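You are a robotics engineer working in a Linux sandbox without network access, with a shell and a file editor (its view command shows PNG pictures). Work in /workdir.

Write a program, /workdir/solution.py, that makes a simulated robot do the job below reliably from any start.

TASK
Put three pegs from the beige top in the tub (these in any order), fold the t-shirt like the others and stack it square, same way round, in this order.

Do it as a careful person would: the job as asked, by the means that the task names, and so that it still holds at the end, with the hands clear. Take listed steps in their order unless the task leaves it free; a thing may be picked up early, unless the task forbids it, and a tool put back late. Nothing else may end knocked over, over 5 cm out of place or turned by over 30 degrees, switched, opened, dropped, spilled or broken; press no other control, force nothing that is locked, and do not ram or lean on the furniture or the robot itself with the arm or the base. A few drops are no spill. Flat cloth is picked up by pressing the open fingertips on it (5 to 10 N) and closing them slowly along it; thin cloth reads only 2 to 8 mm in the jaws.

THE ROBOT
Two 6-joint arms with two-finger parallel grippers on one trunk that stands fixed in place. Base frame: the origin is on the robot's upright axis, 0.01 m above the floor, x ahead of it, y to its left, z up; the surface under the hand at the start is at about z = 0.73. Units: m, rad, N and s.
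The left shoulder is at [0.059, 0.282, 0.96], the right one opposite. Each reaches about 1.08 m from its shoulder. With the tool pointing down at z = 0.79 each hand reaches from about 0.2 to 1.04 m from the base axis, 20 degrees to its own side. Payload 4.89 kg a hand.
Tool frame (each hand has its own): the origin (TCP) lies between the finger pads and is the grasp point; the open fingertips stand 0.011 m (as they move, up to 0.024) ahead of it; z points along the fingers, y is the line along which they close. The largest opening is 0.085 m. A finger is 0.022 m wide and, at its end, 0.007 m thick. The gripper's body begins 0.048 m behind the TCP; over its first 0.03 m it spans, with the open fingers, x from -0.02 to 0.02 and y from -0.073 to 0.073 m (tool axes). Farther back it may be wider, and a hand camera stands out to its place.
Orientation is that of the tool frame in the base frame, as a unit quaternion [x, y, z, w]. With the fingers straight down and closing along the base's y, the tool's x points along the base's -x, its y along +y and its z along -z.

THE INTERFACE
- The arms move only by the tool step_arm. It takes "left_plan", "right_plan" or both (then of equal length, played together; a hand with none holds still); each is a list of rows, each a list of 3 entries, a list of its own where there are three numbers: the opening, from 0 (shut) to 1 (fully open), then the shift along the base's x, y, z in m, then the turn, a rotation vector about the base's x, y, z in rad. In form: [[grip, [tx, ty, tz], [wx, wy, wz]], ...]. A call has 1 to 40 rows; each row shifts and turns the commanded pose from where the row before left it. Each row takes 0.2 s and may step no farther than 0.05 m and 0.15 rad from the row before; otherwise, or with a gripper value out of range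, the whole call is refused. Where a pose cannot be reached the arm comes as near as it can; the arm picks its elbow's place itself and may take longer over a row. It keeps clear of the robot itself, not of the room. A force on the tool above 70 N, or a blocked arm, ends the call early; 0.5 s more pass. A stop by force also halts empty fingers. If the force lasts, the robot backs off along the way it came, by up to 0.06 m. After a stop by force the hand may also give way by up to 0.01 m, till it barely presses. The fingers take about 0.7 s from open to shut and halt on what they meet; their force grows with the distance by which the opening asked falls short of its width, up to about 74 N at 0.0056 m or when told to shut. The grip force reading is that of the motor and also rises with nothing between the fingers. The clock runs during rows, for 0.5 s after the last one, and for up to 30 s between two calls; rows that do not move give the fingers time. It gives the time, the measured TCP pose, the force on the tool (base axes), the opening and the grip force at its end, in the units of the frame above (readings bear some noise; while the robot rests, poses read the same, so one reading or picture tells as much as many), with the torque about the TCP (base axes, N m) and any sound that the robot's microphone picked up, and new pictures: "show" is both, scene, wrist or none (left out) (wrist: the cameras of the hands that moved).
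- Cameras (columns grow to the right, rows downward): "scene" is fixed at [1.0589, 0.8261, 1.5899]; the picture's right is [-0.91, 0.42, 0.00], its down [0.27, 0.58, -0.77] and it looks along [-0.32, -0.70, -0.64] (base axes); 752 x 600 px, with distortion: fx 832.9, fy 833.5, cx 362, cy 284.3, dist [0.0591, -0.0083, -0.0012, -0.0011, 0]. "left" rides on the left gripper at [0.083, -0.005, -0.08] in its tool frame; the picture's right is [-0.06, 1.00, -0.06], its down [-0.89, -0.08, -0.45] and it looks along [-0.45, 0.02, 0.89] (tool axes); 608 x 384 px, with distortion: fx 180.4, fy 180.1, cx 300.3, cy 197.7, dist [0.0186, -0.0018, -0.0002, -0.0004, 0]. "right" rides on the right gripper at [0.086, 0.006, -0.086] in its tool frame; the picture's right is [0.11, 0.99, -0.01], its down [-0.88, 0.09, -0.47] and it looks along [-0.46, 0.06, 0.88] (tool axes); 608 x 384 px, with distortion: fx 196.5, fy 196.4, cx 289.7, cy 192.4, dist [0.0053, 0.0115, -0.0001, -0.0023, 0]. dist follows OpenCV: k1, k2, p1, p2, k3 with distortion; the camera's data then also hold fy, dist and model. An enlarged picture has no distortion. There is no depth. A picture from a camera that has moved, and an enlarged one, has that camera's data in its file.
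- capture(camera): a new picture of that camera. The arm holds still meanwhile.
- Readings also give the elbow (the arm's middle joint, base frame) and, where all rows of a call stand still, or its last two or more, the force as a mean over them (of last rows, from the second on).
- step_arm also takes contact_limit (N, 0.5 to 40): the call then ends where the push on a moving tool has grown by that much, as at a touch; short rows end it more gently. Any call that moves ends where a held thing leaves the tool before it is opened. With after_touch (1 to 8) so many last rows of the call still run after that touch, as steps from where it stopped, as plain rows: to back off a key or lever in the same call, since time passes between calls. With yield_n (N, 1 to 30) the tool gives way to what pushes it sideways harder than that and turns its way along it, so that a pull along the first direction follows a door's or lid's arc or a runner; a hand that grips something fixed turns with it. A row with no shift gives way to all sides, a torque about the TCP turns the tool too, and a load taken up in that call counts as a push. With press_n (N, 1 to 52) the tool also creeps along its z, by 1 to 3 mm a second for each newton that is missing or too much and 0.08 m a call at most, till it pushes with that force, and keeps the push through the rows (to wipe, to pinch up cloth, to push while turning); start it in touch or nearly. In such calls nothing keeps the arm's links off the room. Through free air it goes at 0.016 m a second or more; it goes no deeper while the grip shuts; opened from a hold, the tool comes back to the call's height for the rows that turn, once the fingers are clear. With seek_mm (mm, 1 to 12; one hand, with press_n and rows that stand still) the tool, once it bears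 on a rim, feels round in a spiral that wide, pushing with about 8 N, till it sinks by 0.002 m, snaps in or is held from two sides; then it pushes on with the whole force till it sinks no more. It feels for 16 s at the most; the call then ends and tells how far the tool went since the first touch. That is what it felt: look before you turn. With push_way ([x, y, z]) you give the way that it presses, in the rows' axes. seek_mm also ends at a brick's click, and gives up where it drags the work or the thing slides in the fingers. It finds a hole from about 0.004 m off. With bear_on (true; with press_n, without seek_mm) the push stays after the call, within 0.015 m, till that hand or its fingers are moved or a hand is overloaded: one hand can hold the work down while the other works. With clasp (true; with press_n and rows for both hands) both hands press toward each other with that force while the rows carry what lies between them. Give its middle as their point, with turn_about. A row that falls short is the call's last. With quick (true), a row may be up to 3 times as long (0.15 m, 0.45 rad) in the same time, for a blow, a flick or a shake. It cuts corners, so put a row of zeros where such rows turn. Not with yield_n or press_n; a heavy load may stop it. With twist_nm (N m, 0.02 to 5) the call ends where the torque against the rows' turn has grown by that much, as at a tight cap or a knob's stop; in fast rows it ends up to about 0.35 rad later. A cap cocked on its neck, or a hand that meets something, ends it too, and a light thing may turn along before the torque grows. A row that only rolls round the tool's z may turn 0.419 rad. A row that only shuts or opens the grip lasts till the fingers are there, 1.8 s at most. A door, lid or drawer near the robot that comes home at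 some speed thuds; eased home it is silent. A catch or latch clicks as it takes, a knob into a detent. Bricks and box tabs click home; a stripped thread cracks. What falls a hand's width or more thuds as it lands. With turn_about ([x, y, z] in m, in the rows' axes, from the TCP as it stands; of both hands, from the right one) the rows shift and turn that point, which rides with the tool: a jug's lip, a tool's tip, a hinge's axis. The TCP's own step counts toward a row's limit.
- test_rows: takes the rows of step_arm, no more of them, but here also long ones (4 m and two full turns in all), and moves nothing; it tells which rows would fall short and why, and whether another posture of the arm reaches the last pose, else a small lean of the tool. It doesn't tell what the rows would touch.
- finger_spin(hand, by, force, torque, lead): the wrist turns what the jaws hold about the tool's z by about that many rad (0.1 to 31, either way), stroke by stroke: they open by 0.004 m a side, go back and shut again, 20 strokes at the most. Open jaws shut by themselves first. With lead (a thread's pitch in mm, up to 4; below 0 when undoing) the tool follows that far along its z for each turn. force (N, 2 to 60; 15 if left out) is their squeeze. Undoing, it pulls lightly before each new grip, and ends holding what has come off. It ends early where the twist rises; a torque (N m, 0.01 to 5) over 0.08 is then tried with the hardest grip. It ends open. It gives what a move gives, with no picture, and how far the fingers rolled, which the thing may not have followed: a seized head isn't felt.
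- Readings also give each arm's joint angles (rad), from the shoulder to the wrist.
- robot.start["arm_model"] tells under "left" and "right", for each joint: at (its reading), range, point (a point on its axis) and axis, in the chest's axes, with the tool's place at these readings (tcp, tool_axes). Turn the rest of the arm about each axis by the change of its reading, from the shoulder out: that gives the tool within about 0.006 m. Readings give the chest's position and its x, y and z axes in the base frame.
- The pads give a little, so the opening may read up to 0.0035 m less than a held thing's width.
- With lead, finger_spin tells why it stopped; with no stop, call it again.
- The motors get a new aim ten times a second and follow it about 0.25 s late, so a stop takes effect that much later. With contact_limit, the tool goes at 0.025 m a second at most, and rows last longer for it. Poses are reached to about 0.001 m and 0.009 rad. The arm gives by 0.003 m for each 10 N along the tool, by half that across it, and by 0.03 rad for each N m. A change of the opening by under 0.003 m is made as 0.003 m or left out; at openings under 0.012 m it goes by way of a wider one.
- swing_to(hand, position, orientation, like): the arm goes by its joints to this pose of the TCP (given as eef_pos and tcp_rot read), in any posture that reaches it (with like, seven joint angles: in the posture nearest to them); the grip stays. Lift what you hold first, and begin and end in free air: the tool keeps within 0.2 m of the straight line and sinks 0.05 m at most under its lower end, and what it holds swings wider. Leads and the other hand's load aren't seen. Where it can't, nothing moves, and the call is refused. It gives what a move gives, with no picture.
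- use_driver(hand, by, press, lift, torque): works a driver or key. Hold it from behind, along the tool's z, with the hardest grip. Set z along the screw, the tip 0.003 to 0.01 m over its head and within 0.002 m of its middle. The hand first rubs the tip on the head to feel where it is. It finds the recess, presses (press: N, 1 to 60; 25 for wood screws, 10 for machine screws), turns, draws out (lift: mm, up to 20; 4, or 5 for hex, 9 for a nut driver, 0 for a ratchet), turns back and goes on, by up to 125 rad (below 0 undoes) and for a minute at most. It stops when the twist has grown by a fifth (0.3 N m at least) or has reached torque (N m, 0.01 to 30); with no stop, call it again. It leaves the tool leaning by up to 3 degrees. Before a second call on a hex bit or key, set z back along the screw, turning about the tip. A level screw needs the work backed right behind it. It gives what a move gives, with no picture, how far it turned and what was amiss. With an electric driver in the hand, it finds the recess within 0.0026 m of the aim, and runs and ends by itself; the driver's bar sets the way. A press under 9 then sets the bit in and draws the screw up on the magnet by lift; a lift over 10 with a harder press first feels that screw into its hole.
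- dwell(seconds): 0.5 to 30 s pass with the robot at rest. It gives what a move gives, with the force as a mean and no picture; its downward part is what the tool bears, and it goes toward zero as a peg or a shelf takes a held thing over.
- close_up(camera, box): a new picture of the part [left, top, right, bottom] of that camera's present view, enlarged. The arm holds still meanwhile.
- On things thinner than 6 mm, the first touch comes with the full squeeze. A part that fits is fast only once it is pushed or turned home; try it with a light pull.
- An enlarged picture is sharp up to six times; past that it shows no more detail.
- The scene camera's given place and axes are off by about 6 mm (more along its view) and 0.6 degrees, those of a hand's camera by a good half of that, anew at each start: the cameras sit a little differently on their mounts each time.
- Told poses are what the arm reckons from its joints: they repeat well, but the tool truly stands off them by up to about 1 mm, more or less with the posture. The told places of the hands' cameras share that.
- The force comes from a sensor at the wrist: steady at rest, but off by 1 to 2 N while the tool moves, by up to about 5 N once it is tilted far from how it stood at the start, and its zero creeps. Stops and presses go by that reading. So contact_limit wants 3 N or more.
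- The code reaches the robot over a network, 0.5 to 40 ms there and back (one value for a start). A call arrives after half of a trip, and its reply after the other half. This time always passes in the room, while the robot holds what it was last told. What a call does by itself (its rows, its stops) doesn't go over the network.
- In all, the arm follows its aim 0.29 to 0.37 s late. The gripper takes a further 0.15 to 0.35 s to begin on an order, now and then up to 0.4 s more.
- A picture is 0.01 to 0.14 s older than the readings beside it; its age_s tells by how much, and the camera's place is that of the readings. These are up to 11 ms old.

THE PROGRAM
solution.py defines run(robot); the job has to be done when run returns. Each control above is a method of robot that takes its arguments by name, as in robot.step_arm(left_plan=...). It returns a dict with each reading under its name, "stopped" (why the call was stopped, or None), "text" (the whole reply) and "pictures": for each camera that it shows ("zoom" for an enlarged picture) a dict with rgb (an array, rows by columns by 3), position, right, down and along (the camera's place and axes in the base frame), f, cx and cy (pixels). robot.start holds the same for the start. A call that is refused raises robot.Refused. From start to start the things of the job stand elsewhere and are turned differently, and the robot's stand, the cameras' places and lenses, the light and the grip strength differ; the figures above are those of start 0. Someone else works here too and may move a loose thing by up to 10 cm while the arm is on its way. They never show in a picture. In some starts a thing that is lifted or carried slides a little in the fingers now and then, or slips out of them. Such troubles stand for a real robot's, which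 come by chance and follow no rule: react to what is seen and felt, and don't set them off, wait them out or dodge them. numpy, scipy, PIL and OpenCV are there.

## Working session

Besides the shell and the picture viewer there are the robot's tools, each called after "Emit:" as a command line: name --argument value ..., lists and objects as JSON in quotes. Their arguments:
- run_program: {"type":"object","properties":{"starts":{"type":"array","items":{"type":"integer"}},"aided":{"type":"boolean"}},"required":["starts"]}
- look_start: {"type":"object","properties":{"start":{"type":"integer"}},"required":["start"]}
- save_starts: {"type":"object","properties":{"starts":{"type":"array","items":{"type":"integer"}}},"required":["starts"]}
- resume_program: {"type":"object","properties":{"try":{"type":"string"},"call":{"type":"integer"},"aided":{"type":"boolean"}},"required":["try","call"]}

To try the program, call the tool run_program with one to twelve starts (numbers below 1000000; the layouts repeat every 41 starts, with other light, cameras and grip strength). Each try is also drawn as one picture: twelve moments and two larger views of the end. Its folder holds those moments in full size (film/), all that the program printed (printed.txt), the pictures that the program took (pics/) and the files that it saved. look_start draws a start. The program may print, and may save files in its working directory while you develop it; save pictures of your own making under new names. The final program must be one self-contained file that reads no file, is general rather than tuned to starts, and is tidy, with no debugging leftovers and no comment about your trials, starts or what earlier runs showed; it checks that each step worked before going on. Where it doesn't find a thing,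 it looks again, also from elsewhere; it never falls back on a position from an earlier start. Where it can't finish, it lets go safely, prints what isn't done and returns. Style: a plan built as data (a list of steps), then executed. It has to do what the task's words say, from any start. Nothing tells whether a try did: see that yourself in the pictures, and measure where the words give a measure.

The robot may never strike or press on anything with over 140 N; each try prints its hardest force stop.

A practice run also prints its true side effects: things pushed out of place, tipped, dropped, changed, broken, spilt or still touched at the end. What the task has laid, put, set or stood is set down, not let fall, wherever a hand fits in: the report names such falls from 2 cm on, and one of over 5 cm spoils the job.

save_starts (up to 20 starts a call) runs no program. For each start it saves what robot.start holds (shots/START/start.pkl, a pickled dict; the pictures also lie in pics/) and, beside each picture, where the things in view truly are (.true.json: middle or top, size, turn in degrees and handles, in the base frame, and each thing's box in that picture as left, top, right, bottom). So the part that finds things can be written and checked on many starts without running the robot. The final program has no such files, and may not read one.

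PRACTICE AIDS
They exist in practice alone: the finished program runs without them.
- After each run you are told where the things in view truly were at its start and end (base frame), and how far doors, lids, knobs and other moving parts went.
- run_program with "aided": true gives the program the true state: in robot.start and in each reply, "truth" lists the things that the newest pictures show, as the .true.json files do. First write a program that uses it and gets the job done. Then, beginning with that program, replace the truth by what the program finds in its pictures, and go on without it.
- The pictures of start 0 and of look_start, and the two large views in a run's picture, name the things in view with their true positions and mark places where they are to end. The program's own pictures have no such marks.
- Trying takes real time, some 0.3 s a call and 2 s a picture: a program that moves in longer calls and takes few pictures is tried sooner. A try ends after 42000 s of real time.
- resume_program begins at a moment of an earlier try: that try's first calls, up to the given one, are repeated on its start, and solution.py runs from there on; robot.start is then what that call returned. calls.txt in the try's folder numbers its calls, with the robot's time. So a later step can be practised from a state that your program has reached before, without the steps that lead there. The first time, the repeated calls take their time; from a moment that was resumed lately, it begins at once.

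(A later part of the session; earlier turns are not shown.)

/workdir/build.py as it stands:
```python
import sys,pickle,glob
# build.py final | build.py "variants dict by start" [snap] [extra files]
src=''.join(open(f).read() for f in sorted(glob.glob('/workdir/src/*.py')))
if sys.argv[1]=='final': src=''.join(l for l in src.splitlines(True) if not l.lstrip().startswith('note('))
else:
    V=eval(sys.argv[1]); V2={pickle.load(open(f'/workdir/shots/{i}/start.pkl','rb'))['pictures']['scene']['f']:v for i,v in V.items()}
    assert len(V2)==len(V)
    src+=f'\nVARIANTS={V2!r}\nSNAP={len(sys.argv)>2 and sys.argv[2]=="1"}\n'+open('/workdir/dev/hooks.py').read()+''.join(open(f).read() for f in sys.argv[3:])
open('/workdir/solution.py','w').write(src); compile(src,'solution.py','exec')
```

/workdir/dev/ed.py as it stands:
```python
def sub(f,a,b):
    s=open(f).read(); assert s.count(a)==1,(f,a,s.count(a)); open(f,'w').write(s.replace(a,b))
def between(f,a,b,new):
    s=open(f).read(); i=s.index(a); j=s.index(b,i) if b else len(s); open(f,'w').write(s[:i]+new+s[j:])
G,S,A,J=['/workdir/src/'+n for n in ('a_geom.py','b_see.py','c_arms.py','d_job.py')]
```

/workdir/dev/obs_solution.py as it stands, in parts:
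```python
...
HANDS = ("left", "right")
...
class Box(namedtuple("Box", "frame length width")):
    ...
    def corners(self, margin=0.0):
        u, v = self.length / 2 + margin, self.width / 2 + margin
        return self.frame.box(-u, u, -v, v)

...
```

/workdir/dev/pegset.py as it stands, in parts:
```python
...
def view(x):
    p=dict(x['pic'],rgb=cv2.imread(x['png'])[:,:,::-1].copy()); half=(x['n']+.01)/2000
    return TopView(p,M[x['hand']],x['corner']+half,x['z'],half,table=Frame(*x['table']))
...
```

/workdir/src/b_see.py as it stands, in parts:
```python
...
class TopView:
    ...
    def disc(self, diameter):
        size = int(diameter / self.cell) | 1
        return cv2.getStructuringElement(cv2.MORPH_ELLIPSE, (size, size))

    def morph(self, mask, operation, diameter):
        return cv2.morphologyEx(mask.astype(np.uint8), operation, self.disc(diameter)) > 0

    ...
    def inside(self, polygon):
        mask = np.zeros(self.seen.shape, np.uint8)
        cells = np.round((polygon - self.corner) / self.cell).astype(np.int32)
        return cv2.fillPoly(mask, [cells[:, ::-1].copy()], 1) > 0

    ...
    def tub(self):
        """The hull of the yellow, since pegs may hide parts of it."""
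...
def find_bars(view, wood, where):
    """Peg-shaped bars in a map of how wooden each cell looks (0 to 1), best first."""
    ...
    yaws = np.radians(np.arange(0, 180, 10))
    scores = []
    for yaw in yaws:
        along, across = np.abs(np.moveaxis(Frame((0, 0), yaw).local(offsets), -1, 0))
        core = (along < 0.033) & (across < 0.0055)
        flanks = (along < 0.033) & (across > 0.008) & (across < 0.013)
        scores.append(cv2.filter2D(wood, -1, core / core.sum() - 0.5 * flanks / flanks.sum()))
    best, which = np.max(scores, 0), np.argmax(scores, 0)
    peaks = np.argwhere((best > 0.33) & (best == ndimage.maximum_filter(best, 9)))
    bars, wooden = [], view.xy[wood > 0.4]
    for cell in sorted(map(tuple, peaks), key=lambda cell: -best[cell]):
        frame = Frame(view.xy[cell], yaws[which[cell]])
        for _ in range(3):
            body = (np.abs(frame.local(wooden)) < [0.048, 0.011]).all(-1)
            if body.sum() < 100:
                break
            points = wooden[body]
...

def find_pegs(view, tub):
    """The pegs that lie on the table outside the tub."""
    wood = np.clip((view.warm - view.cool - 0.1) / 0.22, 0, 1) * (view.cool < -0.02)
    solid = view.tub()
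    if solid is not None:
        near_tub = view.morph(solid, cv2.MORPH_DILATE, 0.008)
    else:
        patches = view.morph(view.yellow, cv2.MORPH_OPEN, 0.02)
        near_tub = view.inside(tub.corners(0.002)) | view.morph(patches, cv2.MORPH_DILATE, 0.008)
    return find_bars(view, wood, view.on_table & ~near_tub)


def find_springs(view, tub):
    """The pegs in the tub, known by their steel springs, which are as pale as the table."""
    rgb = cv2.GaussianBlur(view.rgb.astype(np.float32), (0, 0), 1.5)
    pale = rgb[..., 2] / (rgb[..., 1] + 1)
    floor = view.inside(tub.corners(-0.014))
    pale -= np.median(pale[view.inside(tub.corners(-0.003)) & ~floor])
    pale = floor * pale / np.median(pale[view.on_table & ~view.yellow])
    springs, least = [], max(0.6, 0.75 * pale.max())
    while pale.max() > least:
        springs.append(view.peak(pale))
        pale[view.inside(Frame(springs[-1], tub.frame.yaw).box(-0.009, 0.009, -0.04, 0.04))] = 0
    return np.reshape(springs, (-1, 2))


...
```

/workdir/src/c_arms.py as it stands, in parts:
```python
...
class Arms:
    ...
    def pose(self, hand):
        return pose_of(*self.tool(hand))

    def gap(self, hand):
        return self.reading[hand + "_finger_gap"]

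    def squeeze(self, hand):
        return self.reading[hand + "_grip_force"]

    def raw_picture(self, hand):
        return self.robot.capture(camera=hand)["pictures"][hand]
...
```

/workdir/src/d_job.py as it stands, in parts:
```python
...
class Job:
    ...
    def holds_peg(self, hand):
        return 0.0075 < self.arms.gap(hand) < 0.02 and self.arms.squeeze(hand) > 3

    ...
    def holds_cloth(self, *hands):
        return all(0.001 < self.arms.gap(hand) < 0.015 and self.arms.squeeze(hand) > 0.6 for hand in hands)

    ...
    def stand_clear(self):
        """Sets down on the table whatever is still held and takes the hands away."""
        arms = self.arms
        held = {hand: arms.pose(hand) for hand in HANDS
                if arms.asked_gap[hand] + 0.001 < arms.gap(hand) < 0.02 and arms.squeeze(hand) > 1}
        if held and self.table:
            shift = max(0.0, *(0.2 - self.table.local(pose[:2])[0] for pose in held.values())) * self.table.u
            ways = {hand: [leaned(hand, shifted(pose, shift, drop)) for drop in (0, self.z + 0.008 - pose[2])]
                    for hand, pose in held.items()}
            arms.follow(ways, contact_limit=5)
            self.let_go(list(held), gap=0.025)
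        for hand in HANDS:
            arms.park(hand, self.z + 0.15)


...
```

View /workdir/pics/m0.png

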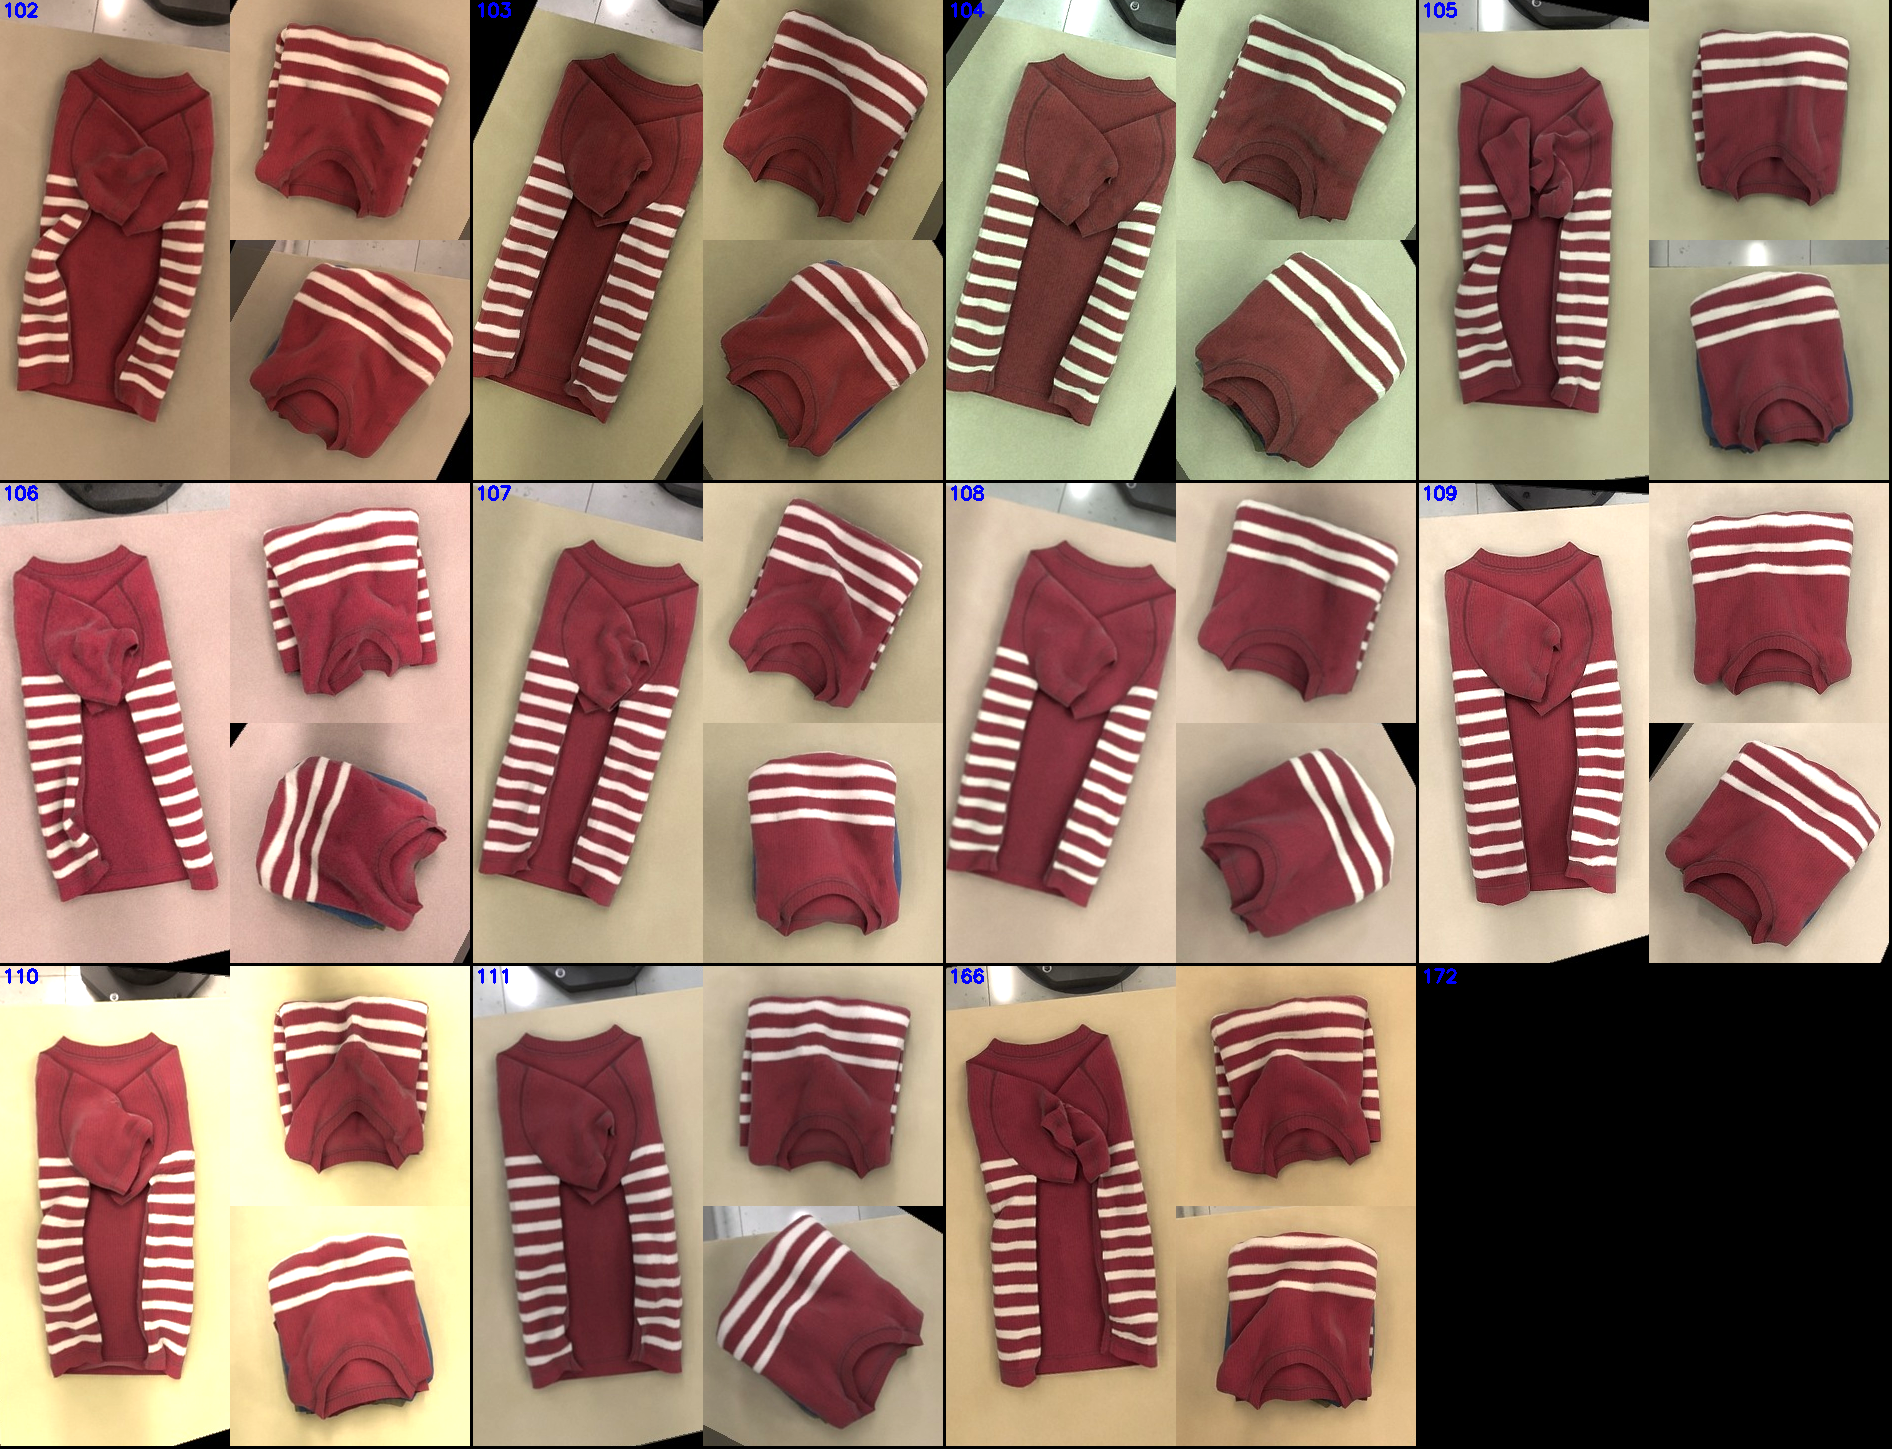

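```bash
cd /workdir && cat dev/hooks.py && sed -n 95,135p runs/105_start166/log.txt | cut -c1-260
```

```text
# ---- development hooks
import time as _time, pickle as _pickle, sys as _sys, traceback as _tb
_run = run
class _Spy:
    def __init__(s, robot):
        s.r = robot; s.start = robot.start; s.Refused = robot.Refused; s.n = 0; s.t0 = _time.time(); s.log = open('log.txt', 'w', buffering=1); s.truth = None; s.k = 0
    def note(s, *a):
        import re; print(re.sub(r'(\d\.\d{4})\d+', r'\1', ' '.join(map(str, a)).replace('np.float64', '')), file=s.log)
    def where(s):
        return '/'.join(f.name for f in _tb.extract_stack() if hasattr(Job, f.name) and f.name not in ('travel', '__init__'))
    def __getattr__(s, name):
        def call(**k):
            w = s.where()
            cloth = name == 'step_arm' and not w.startswith(('survey', 'stow')) and 'look' not in w and w and (any(0 < k[p][-1][0] < .2 or k[p][-1][0] == 0 for p in k if p.endswith('_plan')))
            L = getattr(s.r, name)(**k); s.n += 1
            if L.get('truth'): s.truth = L['truth']
            if name == 'step_arm':
                s.note(f"[{s.n}] {w} t={L['clock']:.1f} w={_time.time()-s.t0:.0f}", *[f"| {h[0]} {L[h+'_eef_pos']} F{L[h+'_contact_force']} g{L[h+'_finger_gap']} {L[h+'_grip_force']}" for h in HANDS if h+'_plan' in k], (L['stopped'] or '')[:150])
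                if SNAP and not w.startswith(('survey', 'stow')) and 'look' not in w and any(k[p][-1][0] == 0 and L[p[:-5]+'_finger_gap'] > .0005 for p in k if p.endswith('_plan')):
                    p = s.r.capture(camera='scene')['pictures']['scene']; s.n += 1
                    cv2.imwrite(f's{s.n:03d}_{w.split("/")[0]}.jpg', p['rgb'][:, :, ::-1])
            return L
        return call
_view = Job.view
def _view2(self, hand, points, height, zoom=True):
    v = _view(self, hand, points, height, zoom); s = self.arms.robot
    im = v.rgb[:, :, ::-1].copy(); im[~v.seen] //= 2
    name = f'v{s.n:03d}_{s.where().split("/")[0]}'
    cv2.imwrite(name + '.jpg', im, [1, 93])
    _pickle.dump(dict(corner=v.corner, z=v.z, eye=v.eye, hand=hand, truth=s.truth, err={h: self.arms.mounts[h].error for h in HANDS}, z0=self.z,
        **{k: (f.origin, f.yaw) for k, f in (('table', self.table), ('back', self.lie), ('pile', self.pile and self.pile.frame), ('tub', self.tub and self.tub.frame)) if f}), open(name + '.pkl', 'wb'))
    s.note('   view', name, hand, np.round(v.eye, 3))
    return v
Job.view = _view2
def run(robot):
    spy = _Spy(robot)
    K.update(VARIANTS.get(robot.start['pictures'].get('scene',{}).get('f'), {})) if 'K' in globals() else 0
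    globals()['note'] = spy.note
    jobs = []; init = Job.__init__
    def init2(self, r): init(self, r); jobs.append(self)
    Job.__init__ = init2
    try: _run(spy)
    finally:
        j = jobs[0]
        spy.note('z', j.z, 'table', j.table and (j.table.origin, j.table.yaw), 'pile', j.pile and (j.pile.frame.origin, j.pile.frame.yaw, j.pile[1:]), 'err', {h: np.round(j.arms.mounts[h].error*1000, 1) for h in HANDS})

_pl=Arms._play
def _pl2(self,rows,**o):
    want={h:self.tool(h)[0]+np.sum([r[1] for r in rows[h]],0) for h in rows}
    r=_pl(self,rows,**o)
    for h in rows:
        e=self.tool(h)[0]-want[h]
        if not r and 'press_n' not in o and length(e)>.006: note('SHORT',h,np.round(e,3),self.reading[h+'_joint angles'],self.reading[h+'_elbow'],round(pose_stretch(h,self.pose(h)),3),self.reading['text'][:400].replace('\n',' ').split('clock')[0])
    return r
Arms._play=_pl2
hem margin 0.0255
[96] turn_over/take_hem/pinch t=145.6 w=131 | r [0.4998, -0.4008, 1.082] F[-0.6, -0.1, -0.1] g0.0851 0.0 
[97] turn_over/take_hem/pinch t=148.9 w=133 | l [0.6581, 0.0134, 0.8478] F[0.1, -0.2, 0.6] g0.0297 0.1 | r [0.7045, -0.2115, 0.8491] F[0.6, -0.2, 0.8] g0.0297 0.0 
[98] turn_over/take_hem/pinch t=149.9 w=135 | l [0.6591, 0.0135, 0.7745] F[-0.1, -0.1, 0.7] g0.0297 0.0 | r [0.7035, -0.2121, 0.7728] F[-0.2, 0.0, 0.1] g0.0297 0.2 
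[99] turn_over/take_hem/pinch t=153.8 w=173 | l [0.6743, 0.0166, 0.7662] F[-0.1, -1.0, 5.0] g0.0024 18.8 | r [0.7178, -0.2092, 0.7654] F[-1.9, -1.0, 7.3] g0.0029 71.6 
[100] turn_over/take_hem t=155.1 w=190 | l [0.6591, 0.0143, 0.8347] F[0.2, -0.3, -0.1] g0.0024 18.1 | r [0.7041, -0.2127, 0.8349] F[-0.1, 0.3, 0.5] g0.0029 71.4 
lane 0.0268 0.0345
[101] turn_over t=159.6 w=238 | l [0.5545, 0.0428, 0.9833] F[-0.1, -0.2, 0.1] g0.0024 18.6 | r [0.5798, -0.1849, 0.9833] F[-0.2, -0.3, -0.3] g0.0029 71.5 
[102] turn_over t=166.6 w=307 | l [0.9709, 0.0899, 0.7783] F[-0.2, 0.2, 1.3] g0.0024 17.9 | r [0.9947, -0.1423, 0.7788] F[-0.1, -0.6, 0.7] g0.0029 72.2 
[103] turn_over/let_go t=167.9 w=317 | l [0.9709, 0.0899, 0.7782] F[-0.4, 0.3, 1.3] g0.0185 0.1 | r [0.9947, -0.1423, 0.7787] F[0.0, -0.6, 1.0] g0.0176 0.0 
[104] turn_over/let_go t=169.6 w=324 | l [1.0033, 0.0948, 0.8339] F[-0.1, 0.7, 1.5] g0.0185 0.1 | r [1.0265, -0.1397, 0.8327] F[-0.2, -0.7, 1.7] g0.0176 0.0 
[105] settle/look_at_back/find/look t=173.7 w=326 | r [0.5003, -0.3999, 1.0832] F[0.3, -0.9, -0.1] g0.0176 0.0 
[106] settle/look_at_back/find/look t=180.0 w=329 | l [0.7223, 0.0031, 1.2038] F[-0.2, 0.1, 0.8] g0.0185 0.1 
   view v107_settle left [ 0.756 -0.052  1.297]
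settle margin 0.0230 0.0197 0.0200
[108] spread_sleeves/look_at_back/find/look t=181.4 w=331 | l [0.6703, -0.0346, 1.2041] F[0.4, 0.0, 1.4] g0.0185 0.1 
   view v109_spread_sleeves left [ 0.703 -0.09   1.297]
cuff 1 [0.1653 0.1559]
[110] spread_sleeves/comb_cuff/comb t=188.1 w=336 | l [0.754, 0.0355, 0.8016] F[-0.2, 0.0, 1.0] g0.0117 0.0 
[111] spread_sleeves/comb_cuff/comb t=190.5 w=345 | l [0.7532, 0.0801, 0.8312] F[0.0, 0.1, 0.5] g0.0117 0.0 
[112] spread_sleeves/look_at_back/find/look t=195.9 w=348 | l [0.7943, -0.0013, 1.2157] F[-0.1, 0.8, 2.1] g0.0117 0.0 
   view v113_spread_sleeves left [ 0.731 -0.05   1.296]
dragged -6.0679e-05
cuff 1 [0.2137 0.1954 ]
cuff -1 [0.1523 0.1477]
[114] spread_sleeves/comb_cuff/comb t=200.2 w=352 | l [0.4991, 0.4593, 1.0831] F[-0.3, -0.6, 0.4] g0.0117 0.0 
[115] spread_sleeves/comb_cuff/comb t=204.2 w=354 | r [0.7894, -0.1629, 0.8021] F[0.6, -0.1, 0.3] g0.0117 0.1 
[116] spread_sleeves/comb_cuff/comb t=206.7 w=365 | r [0.8042, -0.2058, 0.8311] F[-0.2, -0.6, 0.1] g0.0117 0.0 
[117] spread_sleeves/look_at_back/find/look t=210.7 w=368 | r [0.4989, -0.3995, 1.0822] F[-0.4, -0.2, -0.1] g0.0117 0.1 
[118] spread_sleeves/look_at_back/find/look t=214.7 w=371 | l [0.7947, -0.0016, 1.2155] F[-0.2, 0.8, 2.4] g0.0117 0.0 
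   view v119_spread_sleeves left [ 0.732 -0.051  1.296]
dragged -0.0002
cuff -1 [0.1746 0.1674  ]
[120] spread_sleeves/comb_cuff/comb t=218.8 w=374 | l [0.5002, 0.4604, 1.0835] F[0.0, -0.2, 0.6] g0.0117 0.0 
[121] spread_sleeves/comb_cuff/comb t=222.8 w=377 | r [0.7893, -0.1624, 0.8012] F[-0.2, 0.1, 0.2] g0.0117 0.0 
[122] spread_sleeves/comb_cuff/comb t=225.7 w=391 | r [0.8104, -0.252, 0.8315] F[0.0, 0.0, -0.5] g0.0117 0.0 
[123] spread_sleeves/look_at_back/find/look t=228.5 w=393 | r [0.7909, -0.1096, 1.2156] F[0.7, -0.2, 0.9] g0.0117 0.1 
   view v124_spread_sleeves right [ 0.707 -0.095  1.294]
dragged 0.0001
cuff -1 [0.2161 0.1935]
[125] fold_sides/outline/find/look t=231.9 w=395 | r [0.5003, -0.3998, 1.0827] F[-0.1, -0.5, 0.4] g0.0117 0.1 
```

```bash
cd /workdir && cat > dev/gaps.py <<'E'
import re,glob,collections,numpy as np
C=collections.defaultdict(list)
for f in glob.glob('runs/*/log.txt'):
    r=int(f.split('/')[1][:3])
    if r<70: continue
    for l in open(f):
        m=re.match(r'\[\d+\] (\S+) t=',l)
        if not m: continue
        for g,s in re.findall(r' g(-?[\d.e-]+) (-?[\d.]+)',l):
            C[m.group(1)].append((float(g),float(s),f,l[:6]))
for k in sorted(C):
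    a=np.array([x[:2] for x in C[k]]); sel=a[:,0]<0.0105
    if 'stow' in k: sel=a[:,0]<0.0175
    if not sel.any(): continue
    a=a[sel]
    h=collections.Counter((round(g*2000)/2, s>0.6) for g,s in a)
    print(k,len(a)); print('   held',sorted((g,n) for (g,s),n in h.items() if s)); print('   slack',sorted((g,n) for (g,s),n in h.items() if not s))
E
python3 dev/gaps.py | sed 's/np.float64//g'
```

```text
fold_half/carry_shoulders 172
   held [(1.5, 2), (2.0, 11), (2.5, 25), (3.0, 56), (3.5, 19), (4.0, 20), (4.5, 16), (5.0, 21), (5.5, 2)]
   slack []
fold_half/take_shoulders/carry_shoulders 86
   held [(1.5, 1), (2.0, 5), (2.5, 11), (3.0, 27), (3.5, 9), (4.0, 11), (4.5, 7), (5.0, 14), (6.0, 1)]
   slack []
fold_half/take_shoulders/pinch 86
   held [(1.5, 1), (2.0, 5), (2.5, 7), (3.0, 12), (3.5, 3), (4.0, 7), (4.5, 9), (5.0, 20), (5.5, 11), (6.0, 6), (6.5, 5)]
   slack []
fold_sides/turn_in 153
   held [(0.0, 2), (1.5, 14), (2.0, 68), (2.5, 45), (3.0, 20), (3.5, 2), (4.0, 2)]
   slack []
fold_sides/turn_in/pinch 156
   held [(0.0, 2), (0.5, 2), (1.0, 1), (1.5, 6), (2.0, 67), (2.5, 48), (3.0, 20), (3.5, 5), (4.0, 3), (4.5, 1), (5.5, 1)]
   slack []
open_cuffs/look_at_front/find/look 7
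   held [(0.0, 7)]
   slack []
open_hem/look_at_front/find/look 7
   held [(0.0, 7)]
   slack []
stack 102
   held [(3.5, 2), (4.0, 6), (4.5, 16), (5.0, 22), (5.5, 25), (6.0, 9), (6.5, 5), (7.0, 8), (7.5, 6), (8.0, 2), (8.5, 1)]
   slack []
stack/take_packet 51
   held [(3.5, 1), (4.0, 2), (4.5, 9), (5.0, 9), (5.5, 13), (6.0, 3), (6.5, 4), (7.0, 5), (7.5, 2), (8.0, 2), (8.5, 1)]
   slack []
stow_pegs/find_tub/find/look 53
   held [(0.0, 46), (12.5, 1)]
   slack [(6.0, 2), (7.5, 1), (8.0, 3)]
stow_pegs/lay_peg 260
   held [(10.5, 2), (11.0, 36), (11.5, 36), (12.0, 54), (12.5, 52), (13.0, 62), (13.5, 18)]
   slack []
stow_pegs/loose_peg/look 51
   held [(0.0, 45), (12.5, 1)]
   slack [(6.0, 1), (7.5, 2), (8.0, 2)]
stow_pegs/take_peg 146
   held [(0.0, 9), (10.5, 1), (11.0, 15), (11.5, 21), (12.0, 26), (12.5, 26), (13.0, 32), (13.5, 9)]
   slack [(6.0, 2), (7.5, 1), (8.0, 3), (12.5, 1)]
stow_pegs/take_peg/shut_on_peg 137
   held [(10.5, 1), (11.0, 15), (11.5, 21), (12.0, 25), (12.5, 28), (13.0, 32), (13.5, 9)]
   slack [(6.0, 2), (7.5, 1), (8.0, 3)]
survey/feel_table 88
   held [(0.0, 88)]
   slack []
survey/find_edge/look 42
   held [(0.0, 42)]
   slack []
survey/find_pile/find/look 19
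   held [(0.0, 19)]
   slack []
survey/find_tub/find/look 44
   held [(0.0, 44)]
   slack []
survey/true_camera 220
   held [(0.0, 220)]
   slack []
take_packet 2
   held [(5.0, 2)]
   slack []
turn_over 172
   held [(1.0, 2), (1.5, 14), (2.0, 32), (2.5, 51), (3.0, 48), (3.5, 16), (4.0, 9)]
   slack []
turn_over/take_hem 86
   held [(1.0, 1), (1.5, 6), (2.0, 16), (2.5, 23), (3.0, 25), (3.5, 8), (4.0, 7)]
   slack []
turn_over/take_hem/look_at_front/find/look 5
   held [(0.0, 5)]
   slack []
turn_over/take_hem/pinch 91
   held [(0.0, 5), (1.0, 1), (1.5, 5), (2.0, 15), (2.5, 21), (3.0, 28), (3.5, 8), (4.0, 7), (4.5, 1)]
   slack []
```

```bash
cd /workdir && cp -r src old/src_105 && python3 - <<'E'
exec(open('dev/ed.py').read())
sub(A,'''    def squeeze(self, hand):
        return self.reading[hand + "_grip_force"]

''','')
sub(J,'''        return 0.0075 < self.arms.gap(hand) < 0.02 and self.arms.squeeze(hand) > 3''',
      '''        return 0 < self.arms.asked_gap[hand] < 0.009 < self.arms.gap(hand) < 0.02''')
sub(J,'''        return all(0.001 < self.arms.gap(hand) < 0.015 and self.arms.squeeze(hand) > 0.6 for hand in hands)''',
      '''        return all(self.arms.asked_gap[hand] < 0.001 < self.arms.gap(hand) < 0.015 for hand in hands)''')
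sub(J,'''        held = {hand: arms.pose(hand) for hand in HANDS
                if arms.asked_gap[hand] + 0.001 < arms.gap(hand) < 0.02 and arms.squeeze(hand) > 1}
''','''        held = {hand: arms.pose(hand) for hand in HANDS if self.holds_peg(hand) or self.holds_cloth(hand)}
''')
between(S,'def find_pegs(view, tub):','def find_springs','''def find_pegs(view, tub):
    """The pegs that lie on the table outside the tub: narrow things of a warmer tint than the table."""
    tint = cv2.morphologyEx(np.maximum(view.warm - 0.5 * view.cool, 0), cv2.MORPH_TOPHAT, view.disc(0.03))
    solid = view.tub()
    if solid is not None:
        near_tub = view.morph(solid, cv2.MORPH_DILATE, 0.008)
    else:
        patches = view.morph(view.yellow, cv2.MORPH_OPEN, 0.02)
        near_tub = view.inside(tub.corners(0.002)) | view.morph(patches, cv2.MORPH_DILATE, 0.008)
    near_shirt = view.morph(view.red & (view.warm > 0.4), cv2.MORPH_DILATE, 0.012)
    return find_bars(view, np.clip((tint - 0.04) / 0.12, 0, 1), view.on_table & ~near_tub & ~near_shirt)


''')
sub(S,'(best > 0.33)','(best > 0.4)')
E
grep -n squeeze src/*.py dev/hooks.py; cat dev/pegeval.py | head -60; timeout 550 python3 dev/pegeval.py "{'now':None}" | tail -40
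```

```text
__name__='x'; exec(open('/workdir/dev/pegset.py').read())
import inspect
src=open('/workdir/src/b_see.py').read(); fb=src[src.index('def find_bars'):src.index('def find_table_edge')]
exec(re.sub(r'best > [\d.]+','best > 0.12',fb).replace('bars.append(frame)','frame.sc=best[cell]; bars.append(frame)'))
I=[x for x in pickle.load(open('/workdir/dev/pegset.pkl','rb')) if x['kind']!='tub']
def where(view,tub):
    solid = view.tub()
    if solid is not None: near = view.morph(solid, cv2.MORPH_DILATE, 0.008)
    else: near = view.inside(tub.corners(0.002)) | view.morph(view.morph(view.yellow, cv2.MORPH_OPEN, 0.02), cv2.MORPH_DILATE, 0.008)
    return view.on_table&~near
def old(v,w): return np.clip((v.warm - v.cool - 0.1) / 0.22, 0, 1)*(v.cool<-.02),w
def mk(kc,lo,sp,hat):
    def f(v,w):
        w=w&~v.morph(v.red&(v.warm>.4),cv2.MORPH_DILATE,.012)
        t=(v.warm-kc*v.cool)
        if hat: t=cv2.morphologyEx(np.maximum(t,0),cv2.MORPH_TOPHAT,v.disc(.03))
        return np.clip((t-lo)/sp,0,1),w
    return f
V=eval(sys.argv[1]); R={k:dict(T=[],F=[],E=[]) for k in V}
for x in I:
    v=view(x); tub=Box(Frame(*x['tub']),.1,.1); w=where(v,tub)
    P=[Frame(t['centre'],np.radians(t['yaw'])) for t in x['truth'] if t['name']=='peg']
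    for k,f in V.items():
        B=find_bars(v,*f(v,w)) if f else find_pegs(v,tub)
        for p in P:
            if (np.abs(tub.frame.local(p.origin))<.05).all() or v.sample(v.seen,p.box(-.034,.034,-.005,.005)).min()<.9: continue
            m=[b for b in B if length(b.origin-p.origin)<.012]
            R[k]['T'].append((m[0].sc if m else 0,x['name'][:-10]+x['kind'][0]))
            if m and x['kind']=='near': R[k]['E'].append((*(1000*p.local(m[0].origin)),np.degrees(nearest_turn(m[0].yaw-p.yaw,0))))
        for b in B:
            if all(length(b.origin-p.origin)>.02 for p in P): R[k]['F'].append((b.sc,x['name'][:-10]+x['kind'][0],np.round(1000*(b.origin-v.corner)).astype(int).tolist()))
for k,r in R.items():
    print('==',k,len(r['T']),np.percentile([a for a,_ in r['T']],[1,5,50]).round(2),'err',np.percentile(np.abs(r['E']),[50,99,100],axis=0).round(1).T.tolist())
    print('  low',[(round(float(a),2),b) for a,b in sorted(r['T'])[:9]]); print('  false',len(r['F']),[(round(float(a),2),*b) for a,*b in sorted(r['F'])[::-1][:5]])
== now 729 [0.71 0.76 0.83] err [[0.7, 2.9, 4.1], [0.5, 2.7, 3.2], [0.4, 1.2, 1.6]]
  low [(0.0, '098_start29/v052f'), (0.7, '105_start172/v102n'), (0.7, '105_start172/v066n'), (0.71, '105_start172/v060n'), (0.71, '105_start172/v108n'), (0.71, '105_start172/v096n'), (0.71, '105_start172/v078n'), (0.71, '105_start172/v072n'), (0.71, '105_start172/v084n')]
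  false 9 [(0.85, '098_start29/v052f', [348, 170]), (0.75, '098_start29/v052f', [328, 203]), (0.64, '096_start142/v075f', [330, 466]), (0.53, '096_start142/v075f', [201, 473]), (0.47, '024_start5/v074f', [425, 403])]
```

```bash
cd /workdir && python3 build.py "{}"
```

```text
(no output)
```

Emit:
run_program --starts '[172,29,143,144,145,146,147,148,149,150,151,152]' --aided true

```text
start 172: the program ran to its end; ended at 423 s after 205 calls; force stops 0; side effects: none; picture: runs/106_start172/film.png
truly, at the start (base frame, m): peg middle [0.672, 0.221, 0.755], turned -74.0 degrees; shirt tub top [0.817, 0.378, 0.754], turned -71.0 degrees; peg middle [0.714, 0.409, 0.755], turned -82.0 degrees; peg middle [0.744, 0.278, 0.755], turned -116.0 degrees; striped t-shirt middle [0.88, 0.078, 0.753], its own corners (two of the hem, then the upper outer ends) [[0.667, 0.154, 0.751], [0.749, -0.103, 0.754], [1.03, -0.089, 0.752], [0.866, 0.228, 0.779]], the middle of its top edge [1.031, 0.133, 0.751], 100% lying open; tub middle [0.817, 0.378, 0.766], turned -71.0 degrees
truly, at the end (base frame, m): peg middle [0.82, 0.377, 0.759], turned -72.0 degrees; shirt tub top [0.818, 0.378, 0.754], turned -71.0 degrees; peg middle [0.839, 0.383, 0.759], turned -72.0 degrees; peg middle [0.797, 0.371, 0.759], turned -71.0 degrees; striped t-shirt middle [0.875, -0.282, 0.803], its own corners (two of the hem, then the upper outer ends) [[0.887, -0.198, 0.797], [0.928, -0.229, 0.809], [0.948, -0.318, 0.794], [0.891, -0.293, 0.805]], the middle of its top edge [0.91, -0.202, 0.799], 27% lying open
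The shirt is stacked, its edges within 5 mm of the pile's.

start 29: the program ran to its end; ended at 334 s after 174 calls; force stops 0; side effects: none; picture: runs/106_start29/film.png
truly, at the start (base frame, m): peg middle [0.669, 0.288, 0.751], turned -49.0 degrees; shirt tub top [0.835, 0.269, 0.749], turned -77.0 degrees; peg middle [0.701, 0.318, 0.751], turned -67.0 degrees; peg middle [0.744, 0.233, 0.751], turned -101.0 degrees; striped t-shirt middle [0.854, -0.032, 0.748], its own corners (two of the hem, then the upper outer ends) [[0.766, 0.03, 0.762], [0.697, -0.194, 0.75], [0.978, -0.22, 0.748], [0.894, 0.189, 0.747]], the middle of its top edge [1.009, 0.0, 0.747], 100% lying open; folded blue t-shirt middle [0.798, -0.372, 0.774]; folded green t-shirt middle [0.806, -0.371, 0.755]; tub middle [0.835, 0.269, 0.762], turned -77.0 degrees
truly, at the end (base frame, m): peg middle [0.858, 0.276, 0.755], turned -78.0 degrees; shirt tub top [0.835, 0.269, 0.749], turned -77.0 degrees; peg middle [0.837, 0.27, 0.755], turned -77.0 degrees; peg middle [0.814, 0.265, 0.755], turned -77.0 degrees; striped t-shirt middle [0.795, -0.383, 0.8], its own corners (two of the hem, then the upper outer ends) [[0.832, -0.282, 0.79], [0.868, -0.324, 0.8], [0.806, -0.363, 0.797], [0.826, -0.404, 0.799]], the middle of its top edge [0.846, -0.322, 0.811], 27% lying open; folded blue t-shirt middle [0.798, -0.373, 0.774]
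The shirt is stacked, its edges within 10 mm of the pile's.

start 143: the program ran to its end; ended at 350 s after 180 calls; force stops 0; side effects: none; picture: runs/106_start143/film.png
truly, at the start (base frame, m): peg middle [0.749, 0.03, 0.744], turned -83.0 degrees; shirt tub top [0.885, 0.038, 0.743], turned -108.0 degrees; peg middle [0.77, -0.079, 0.744], turned -114.0 degrees; peg middle [0.805, 0.114, 0.744], turned -72.0 degrees; striped t-shirt middle [0.844, -0.256, 0.742], its own corners (two of the hem, then the upper outer ends) [[0.67, -0.114, 0.741], [0.658, -0.384, 0.743], [0.93, -0.458, 0.741], [0.951, -0.07, 0.74]], the middle of its top edge [0.996, -0.247, 0.74], 100% lying open; tub middle [0.885, 0.038, 0.755], turned -108.0 degrees
truly, at the end (base frame, m): peg middle [0.909, 0.035, 0.748], turned -110.0 degrees; shirt tub top [0.885, 0.038, 0.743], turned -108.0 degrees; peg middle [0.89, 0.039, 0.748], turned -109.0 degrees; peg middle [0.866, 0.043, 0.748], turned -108.0 degrees; striped t-shirt middle [0.676, -0.566, 0.791], its own corners (two of the hem, then the upper outer ends) [[0.772, -0.567, 0.788], [0.731, -0.621, 0.791], [0.717, -0.546, 0.785], [0.667, -0.605, 0.793]], the middle of its top edge [0.748, -0.612, 0.791], 27% lying open; folded blue t-shirt middle [0.684, -0.574, 0.767]; folded green t-shirt middle [0.687, -0.582, 0.748]
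The shirt is stacked, its edges within 10 mm of the pile's.

start 144: the program ran to its end; ended at 307 s after 163 calls; force stops 0; side effects: none; picture: runs/106_start144/film.png
truly, at the start (base frame, m): peg middle [0.754, -0.009, 0.737], turned -70.0 degrees; shirt tub top [0.897, -0.065, 0.736], turned -110.0 degrees; peg middle [0.725, -0.164, 0.737], turned -140.0 degrees; peg middle [0.81, -0.021, 0.737], turned -101.0 degrees; striped t-shirt middle [0.807, -0.36, 0.735], its own corners (two of the hem, then the upper outer ends) [[0.649, -0.197, 0.735], [0.605, -0.463, 0.737], [0.859, -0.581, 0.736], [0.927, -0.168, 0.736]], the middle of its top edge [0.965, -0.386, 0.734], 100% lying open; tub middle [0.897, -0.065, 0.747], turned -110.0 degrees
truly, at the end (base frame, m): peg middle [0.92, -0.073, 0.741], turned -110.0 degrees; shirt tub top [0.897, -0.066, 0.736], turned -110.0 degrees; peg middle [0.903, -0.066, 0.741], turned -110.0 degrees; peg middle [0.879, -0.057, 0.741], turned -110.0 degrees; striped t-shirt middle [0.668, -0.67, 0.786], its own corners (two of the hem, then the upper outer ends) [[0.73, -0.717, 0.789], [0.706, -0.74, 0.789], [0.685, -0.699, 0.784], [0.659, -0.711, 0.788]], the middle of its top edge [0.73, -0.732, 0.791], 28% lying open
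The shirt is stacked, its edges within 13 mm of the pile's.

start 145: the program ran to its end; ended at 378 s after 207 calls; force stops 0; side effects: none; picture: runs/106_start145/film.png
truly, at the start (base frame, m): peg middle [0.812, -0.012, 0.744], turned -78.0 degrees; shirt tub top [0.881, -0.084, 0.744], turned -106.0 degrees; peg middle [0.809, -0.176, 0.744], turned -121.0 degrees; peg middle [0.777, -0.147, 0.744], turned -106.0 degrees; striped t-shirt middle [0.816, -0.361, 0.742], its own corners (two of the hem, then the upper outer ends) [[0.649, -0.205, 0.742], [0.765, -0.377, 0.758], [0.867, -0.583, 0.742], [0.928, -0.17, 0.742]], the middle of its top edge [0.97, -0.387, 0.741], 97% lying open; folded blue t-shirt middle [0.747, -0.686, 0.768]
truly, at the end (base frame, m): peg middle [0.907, -0.089, 0.749], turned -106.0 degrees; shirt tub top [0.882, -0.084, 0.744], turned -106.0 degrees; peg middle [0.887, -0.085, 0.749], turned -106.0 degrees; peg middle [0.862, -0.076, 0.749], turned -105.0 degrees; striped t-shirt middle [0.741, -0.679, 0.792], its own corners (two of the hem, then the upper outer ends) [[0.8, -0.723, 0.794], [0.775, -0.74, 0.794], [0.755, -0.699, 0.783], [0.709, -0.715, 0.792]], the middle of its top edge [0.796, -0.74, 0.789], 26% lying open
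The shirt is stacked, its edges within 6 mm of the pile's.

start 146: the program ran to its end; ended at 328 s after 177 calls; force stops 0; side effects: none; picture: runs/106_start146/film.png
truly, at the start (base frame, m): peg middle [0.774, 0.077, 0.74], turned -90.0 degrees; shirt tub top [0.852, 0.157, 0.74], turned -82.0 degrees; peg middle [0.697, 0.192, 0.74], turned -114.0 degrees; peg middle [0.746, 0.216, 0.74], turned -69.0 degrees; striped t-shirt middle [0.844, -0.14, 0.738], its own corners (two of the hem, then the upper outer ends) [[0.652, -0.034, 0.747], [0.678, -0.292, 0.737], [0.954, -0.338, 0.739], [0.906, 0.077, 0.737]], the middle of its top edge [1.004, -0.122, 0.737], 100% lying open; tub middle [0.852, 0.157, 0.752], turned -82.0 degrees; folded blue t-shirt middle [0.751, -0.401, 0.765]
truly, at the end (base frame, m): peg middle [0.877, 0.159, 0.745], turned -83.0 degrees; shirt tub top [0.852, 0.157, 0.74], turned -82.0 degrees; peg middle [0.854, 0.158, 0.745], turned -83.0 degrees; peg middle [0.831, 0.154, 0.745], turned -83.0 degrees; striped t-shirt middle [0.745, -0.406, 0.79], its own corners (two of the hem, then the upper outer ends) [[0.827, -0.352, 0.787], [0.807, -0.407, 0.79], [0.771, -0.471, 0.784], [0.762, -0.441, 0.794]], the middle of its top edge [0.831, -0.382, 0.794], 26% lying open; folded blue t-shirt middle [0.75, -0.401, 0.764]; folded green t-shirt middle [0.758, -0.406, 0.745]
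The shirt is stacked, its edges within 10 mm of the pile's.

start 147: the program ran to its end; ended at 302 s after 158 calls; force stops 0; side effects: none; picture: runs/106_start147/film.png
truly, at the start (base frame, m): peg middle [0.757, 0.19, 0.744], turned -67.0 degrees; shirt tub top [0.844, 0.218, 0.742], turned -89.0 degrees; peg middle [0.735, 0.288, 0.744], turned -66.0 degrees; peg middle [0.767, 0.096, 0.744], turned -64.0 degrees; striped t-shirt middle [0.861, -0.074, 0.741], its own corners (two of the hem, then the upper outer ends) [[0.66, 0.03, 0.74], [0.702, -0.235, 0.743], [0.98, -0.267, 0.742], [0.915, 0.146, 0.742]], the middle of its top edge [1.02, -0.049, 0.74], 100% lying open; folded blue t-shirt middle [0.833, -0.414, 0.767]; folded green t-shirt middle [0.841, -0.411, 0.748]; tub middle [0.844, 0.218, 0.754], turned -89.0 degrees
truly, at the end (base frame, m): peg middle [0.87, 0.216, 0.748], turned -90.0 degrees; shirt tub top [0.844, 0.218, 0.742], turned -89.0 degrees; peg middle [0.847, 0.215, 0.748], turned -90.0 degrees; peg middle [0.824, 0.215, 0.748], turned -90.0 degrees; striped t-shirt middle [0.825, -0.429, 0.792], its own corners (two of the hem, then the upper outer ends) [[0.821, -0.349, 0.79], [0.899, -0.376, 0.781], [0.82, -0.384, 0.789], [0.873, -0.429, 0.795]], the middle of its top edge [0.86, -0.344, 0.782], 28% lying open
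The shirt is stacked, its edges within 18 mm of the pile's.

start 148: the program ran to its end; ended at 316 s after 180 calls; force stops 0; side effects: none; picture: runs/106_start148/film.png
truly, at the start (base frame, m): peg middle [0.771, -0.028, 0.742], turned -111.0 degrees; shirt tub top [0.858, -0.068, 0.741], turned -103.0 degrees; peg middle [0.735, -0.129, 0.742], turned -120.0 degrees; peg middle [0.779, -0.164, 0.742], turned -97.0 degrees; striped t-shirt middle [0.786, -0.345, 0.74], its own corners (two of the hem, then the upper outer ends) [[0.749, -0.295, 0.752], [0.58, -0.441, 0.743], [0.835, -0.562, 0.74], [0.901, -0.15, 0.739]], the middle of its top edge [0.94, -0.368, 0.739], 97% lying open; folded blue t-shirt middle [0.72, -0.658, 0.766]; folded green t-shirt middle [0.726, -0.663, 0.746]; tub middle [0.858, -0.068, 0.753], turned -103.0 degrees
truly, at the end (base frame, m): peg middle [0.882, -0.07, 0.746], turned -103.0 degrees; shirt tub top [0.858, -0.068, 0.741], turned -103.0 degrees; peg middle [0.864, -0.067, 0.746], turned -103.0 degrees; peg middle [0.838, -0.061, 0.746], turned -103.0 degrees; striped t-shirt middle [0.71, -0.654, 0.789], its own corners (two of the hem, then the upper outer ends) [[0.777, -0.63, 0.795], [0.788, -0.663, 0.789], [0.733, -0.625, 0.789], [0.719, -0.697, 0.789]], the middle of its top edge [0.798, -0.651, 0.787], 28% lying open
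The shirt is stacked, its edges within 10 mm of the pile's.

start 149: the program ran to its end; ended at 306 s after 165 calls; force stops 0; side effects: none; picture: runs/106_start149/film.png
truly, at the start (base frame, m): peg middle [0.74, -0.139, 0.752], turned -126.0 degrees; shirt tub top [0.869, -0.07, 0.751], turned -103.0 degrees; peg middle [0.786, -0.033, 0.752], turned -80.0 degrees; peg middle [0.7, 0.014, 0.752], turned -100.0 degrees; striped t-shirt middle [0.783, -0.347, 0.75], its own corners (two of the hem, then the upper outer ends) [[0.627, -0.193, 0.749], [0.591, -0.46, 0.75], [0.755, -0.447, 0.768], [0.907, -0.161, 0.75]], the middle of its top edge [0.941, -0.38, 0.751], 95% lying open; tub middle [0.869, -0.07, 0.762], turned -103.0 degrees; folded blue t-shirt middle [0.653, -0.666, 0.776]
truly, at the end (base frame, m): peg middle [0.894, -0.075, 0.756], turned -103.0 degrees; shirt tub top [0.87, -0.07, 0.751], turned -103.0 degrees; peg middle [0.871, -0.069, 0.756], turned -104.0 degrees; peg middle [0.847, -0.066, 0.756], turned -104.0 degrees; striped t-shirt middle [0.65, -0.656, 0.802], its own corners (two of the hem, then the upper outer ends) [[0.72, -0.72, 0.801], [0.663, -0.756, 0.801], [0.65, -0.678, 0.792], [0.619, -0.68, 0.801]], the middle of its top edge [0.693, -0.73, 0.808], 26% lying open; folded blue t-shirt middle [0.653, -0.665, 0.775]
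The shirt is stacked, its edges within 14 mm of the pile's.

start 150: the program ran to its end; ended at 371 s after 183 calls; force stops 0; side effects: none; picture: runs/106_start150/film.png
truly, at the start (base frame, m): peg middle [0.758, 0.255, 0.743], turned -106.0 degrees; shirt tub top [0.869, 0.221, 0.743], turned -80.0 degrees; peg middle [0.773, 0.149, 0.743], turned -85.0 degrees; peg middle [0.682, 0.186, 0.743], turned -62.0 degrees; striped t-shirt middle [0.866, -0.079, 0.741], its own corners (two of the hem, then the upper outer ends) [[0.665, 0.026, 0.741], [0.707, -0.24, 0.743], [0.985, -0.272, 0.742], [0.92, 0.141, 0.742]], the middle of its top edge [1.025, -0.054, 0.74], 100% lying open; tub middle [0.869, 0.221, 0.755], turned -80.0 degrees
truly, at the end (base frame, m): peg middle [0.895, 0.22, 0.747], turned -81.0 degrees; shirt tub top [0.869, 0.221, 0.743], turned -80.0 degrees; peg middle [0.874, 0.217, 0.747], turned -78.0 degrees; peg middle [0.85, 0.213, 0.747], turned -80.0 degrees; striped t-shirt middle [0.918, -0.395, 0.794], its own corners (two of the hem, then the upper outer ends) [[1.003, -0.439, 0.791], [0.954, -0.444, 0.79], [0.903, -0.41, 0.782], [0.907, -0.414, 0.797]], the middle of its top edge [0.976, -0.448, 0.79], 25% lying open
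The shirt is stacked, its edges within 10 mm of the pile's.

start 151: the program ran to its end; ended at 371 s after 182 calls; force stops 0; side effects: none; picture: runs/106_start151/film.png
truly, at the start (base frame, m): peg middle [0.781, 0.063, 0.745], turned -139.0 degrees; shirt tub top [0.868, 0.169, 0.745], turned -89.0 degrees; peg middle [0.778, 0.201, 0.745], turned -73.0 degrees; peg middle [0.7, 0.201, 0.745], turned -125.0 degrees; striped t-shirt middle [0.855, -0.108, 0.745], its own corners (two of the hem, then the upper outer ends) [[0.664, -0.008, 0.743], [0.696, -0.275, 0.747], [0.87, -0.129, 0.763], [0.924, 0.096, 0.744]], the middle of its top edge [1.019, -0.104, 0.742], 91% lying open; tub middle [0.868, 0.169, 0.757], turned -89.0 degrees
truly, at the end (base frame, m): peg middle [0.893, 0.165, 0.75], turned -90.0 degrees; shirt tub top [0.868, 0.169, 0.745], turned -89.0 degrees; peg middle [0.873, 0.165, 0.75], turned -90.0 degrees; peg middle [0.848, 0.166, 0.75], turned -90.0 degrees; striped t-shirt middle [0.831, -0.425, 0.795], its own corners (two of the hem, then the upper outer ends) [[0.895, -0.395, 0.794], [0.915, -0.443, 0.791], [0.834, -0.428, 0.784], [0.844, -0.445, 0.794]], the middle of its top edge [0.918, -0.416, 0.796], 27% lying open
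The shirt is stacked, its edges within 10 mm of the pile's.

start 152: the program ran to its end; ended at 423 s after 201 calls; force stops 0; side effects: none; picture: runs/106_start152/film.png
truly, at the start (base frame, m): peg middle [0.669, 0.288, 0.751], turned -49.0 degrees; shirt tub top [0.835, 0.269, 0.749], turned -77.0 degrees; peg middle [0.701, 0.318, 0.751], turned -67.0 degrees; peg middle [0.744, 0.233, 0.751], turned -101.0 degrees; striped t-shirt middle [0.854, -0.032, 0.748], its own corners (two of the hem, then the upper outer ends) [[0.766, 0.03, 0.762], [0.697, -0.194, 0.75], [0.978, -0.22, 0.748], [0.894, 0.189, 0.747]], the middle of its top edge [1.009, 0.0, 0.747], 100% lying open; tub middle [0.835, 0.269, 0.762], turned -77.0 degrees; folded blue t-shirt middle [0.798, -0.372, 0.774]; folded green t-shirt middle [0.806, -0.371, 0.755]
truly, at the end (base frame, m): peg middle [0.86, 0.274, 0.755], turned -77.0 degrees; shirt tub top [0.835, 0.269, 0.749], turned -77.0 degrees; peg middle [0.837, 0.268, 0.755], turned -77.0 degrees; peg middle [0.815, 0.262, 0.755], turned -77.0 degrees; striped t-shirt middle [0.793, -0.382, 0.8], its own corners (two of the hem, then the upper outer ends) [[0.811, -0.305, 0.795], [0.887, -0.326, 0.796], [0.844, -0.429, 0.794], [0.812, -0.401, 0.805]], the middle of its top edge [0.851, -0.327, 0.802], 26% lying open; folded blue t-shirt middle [0.798, -0.373, 0.774]
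The shirt is stacked, its edges within 8 mm of the pile's.
```

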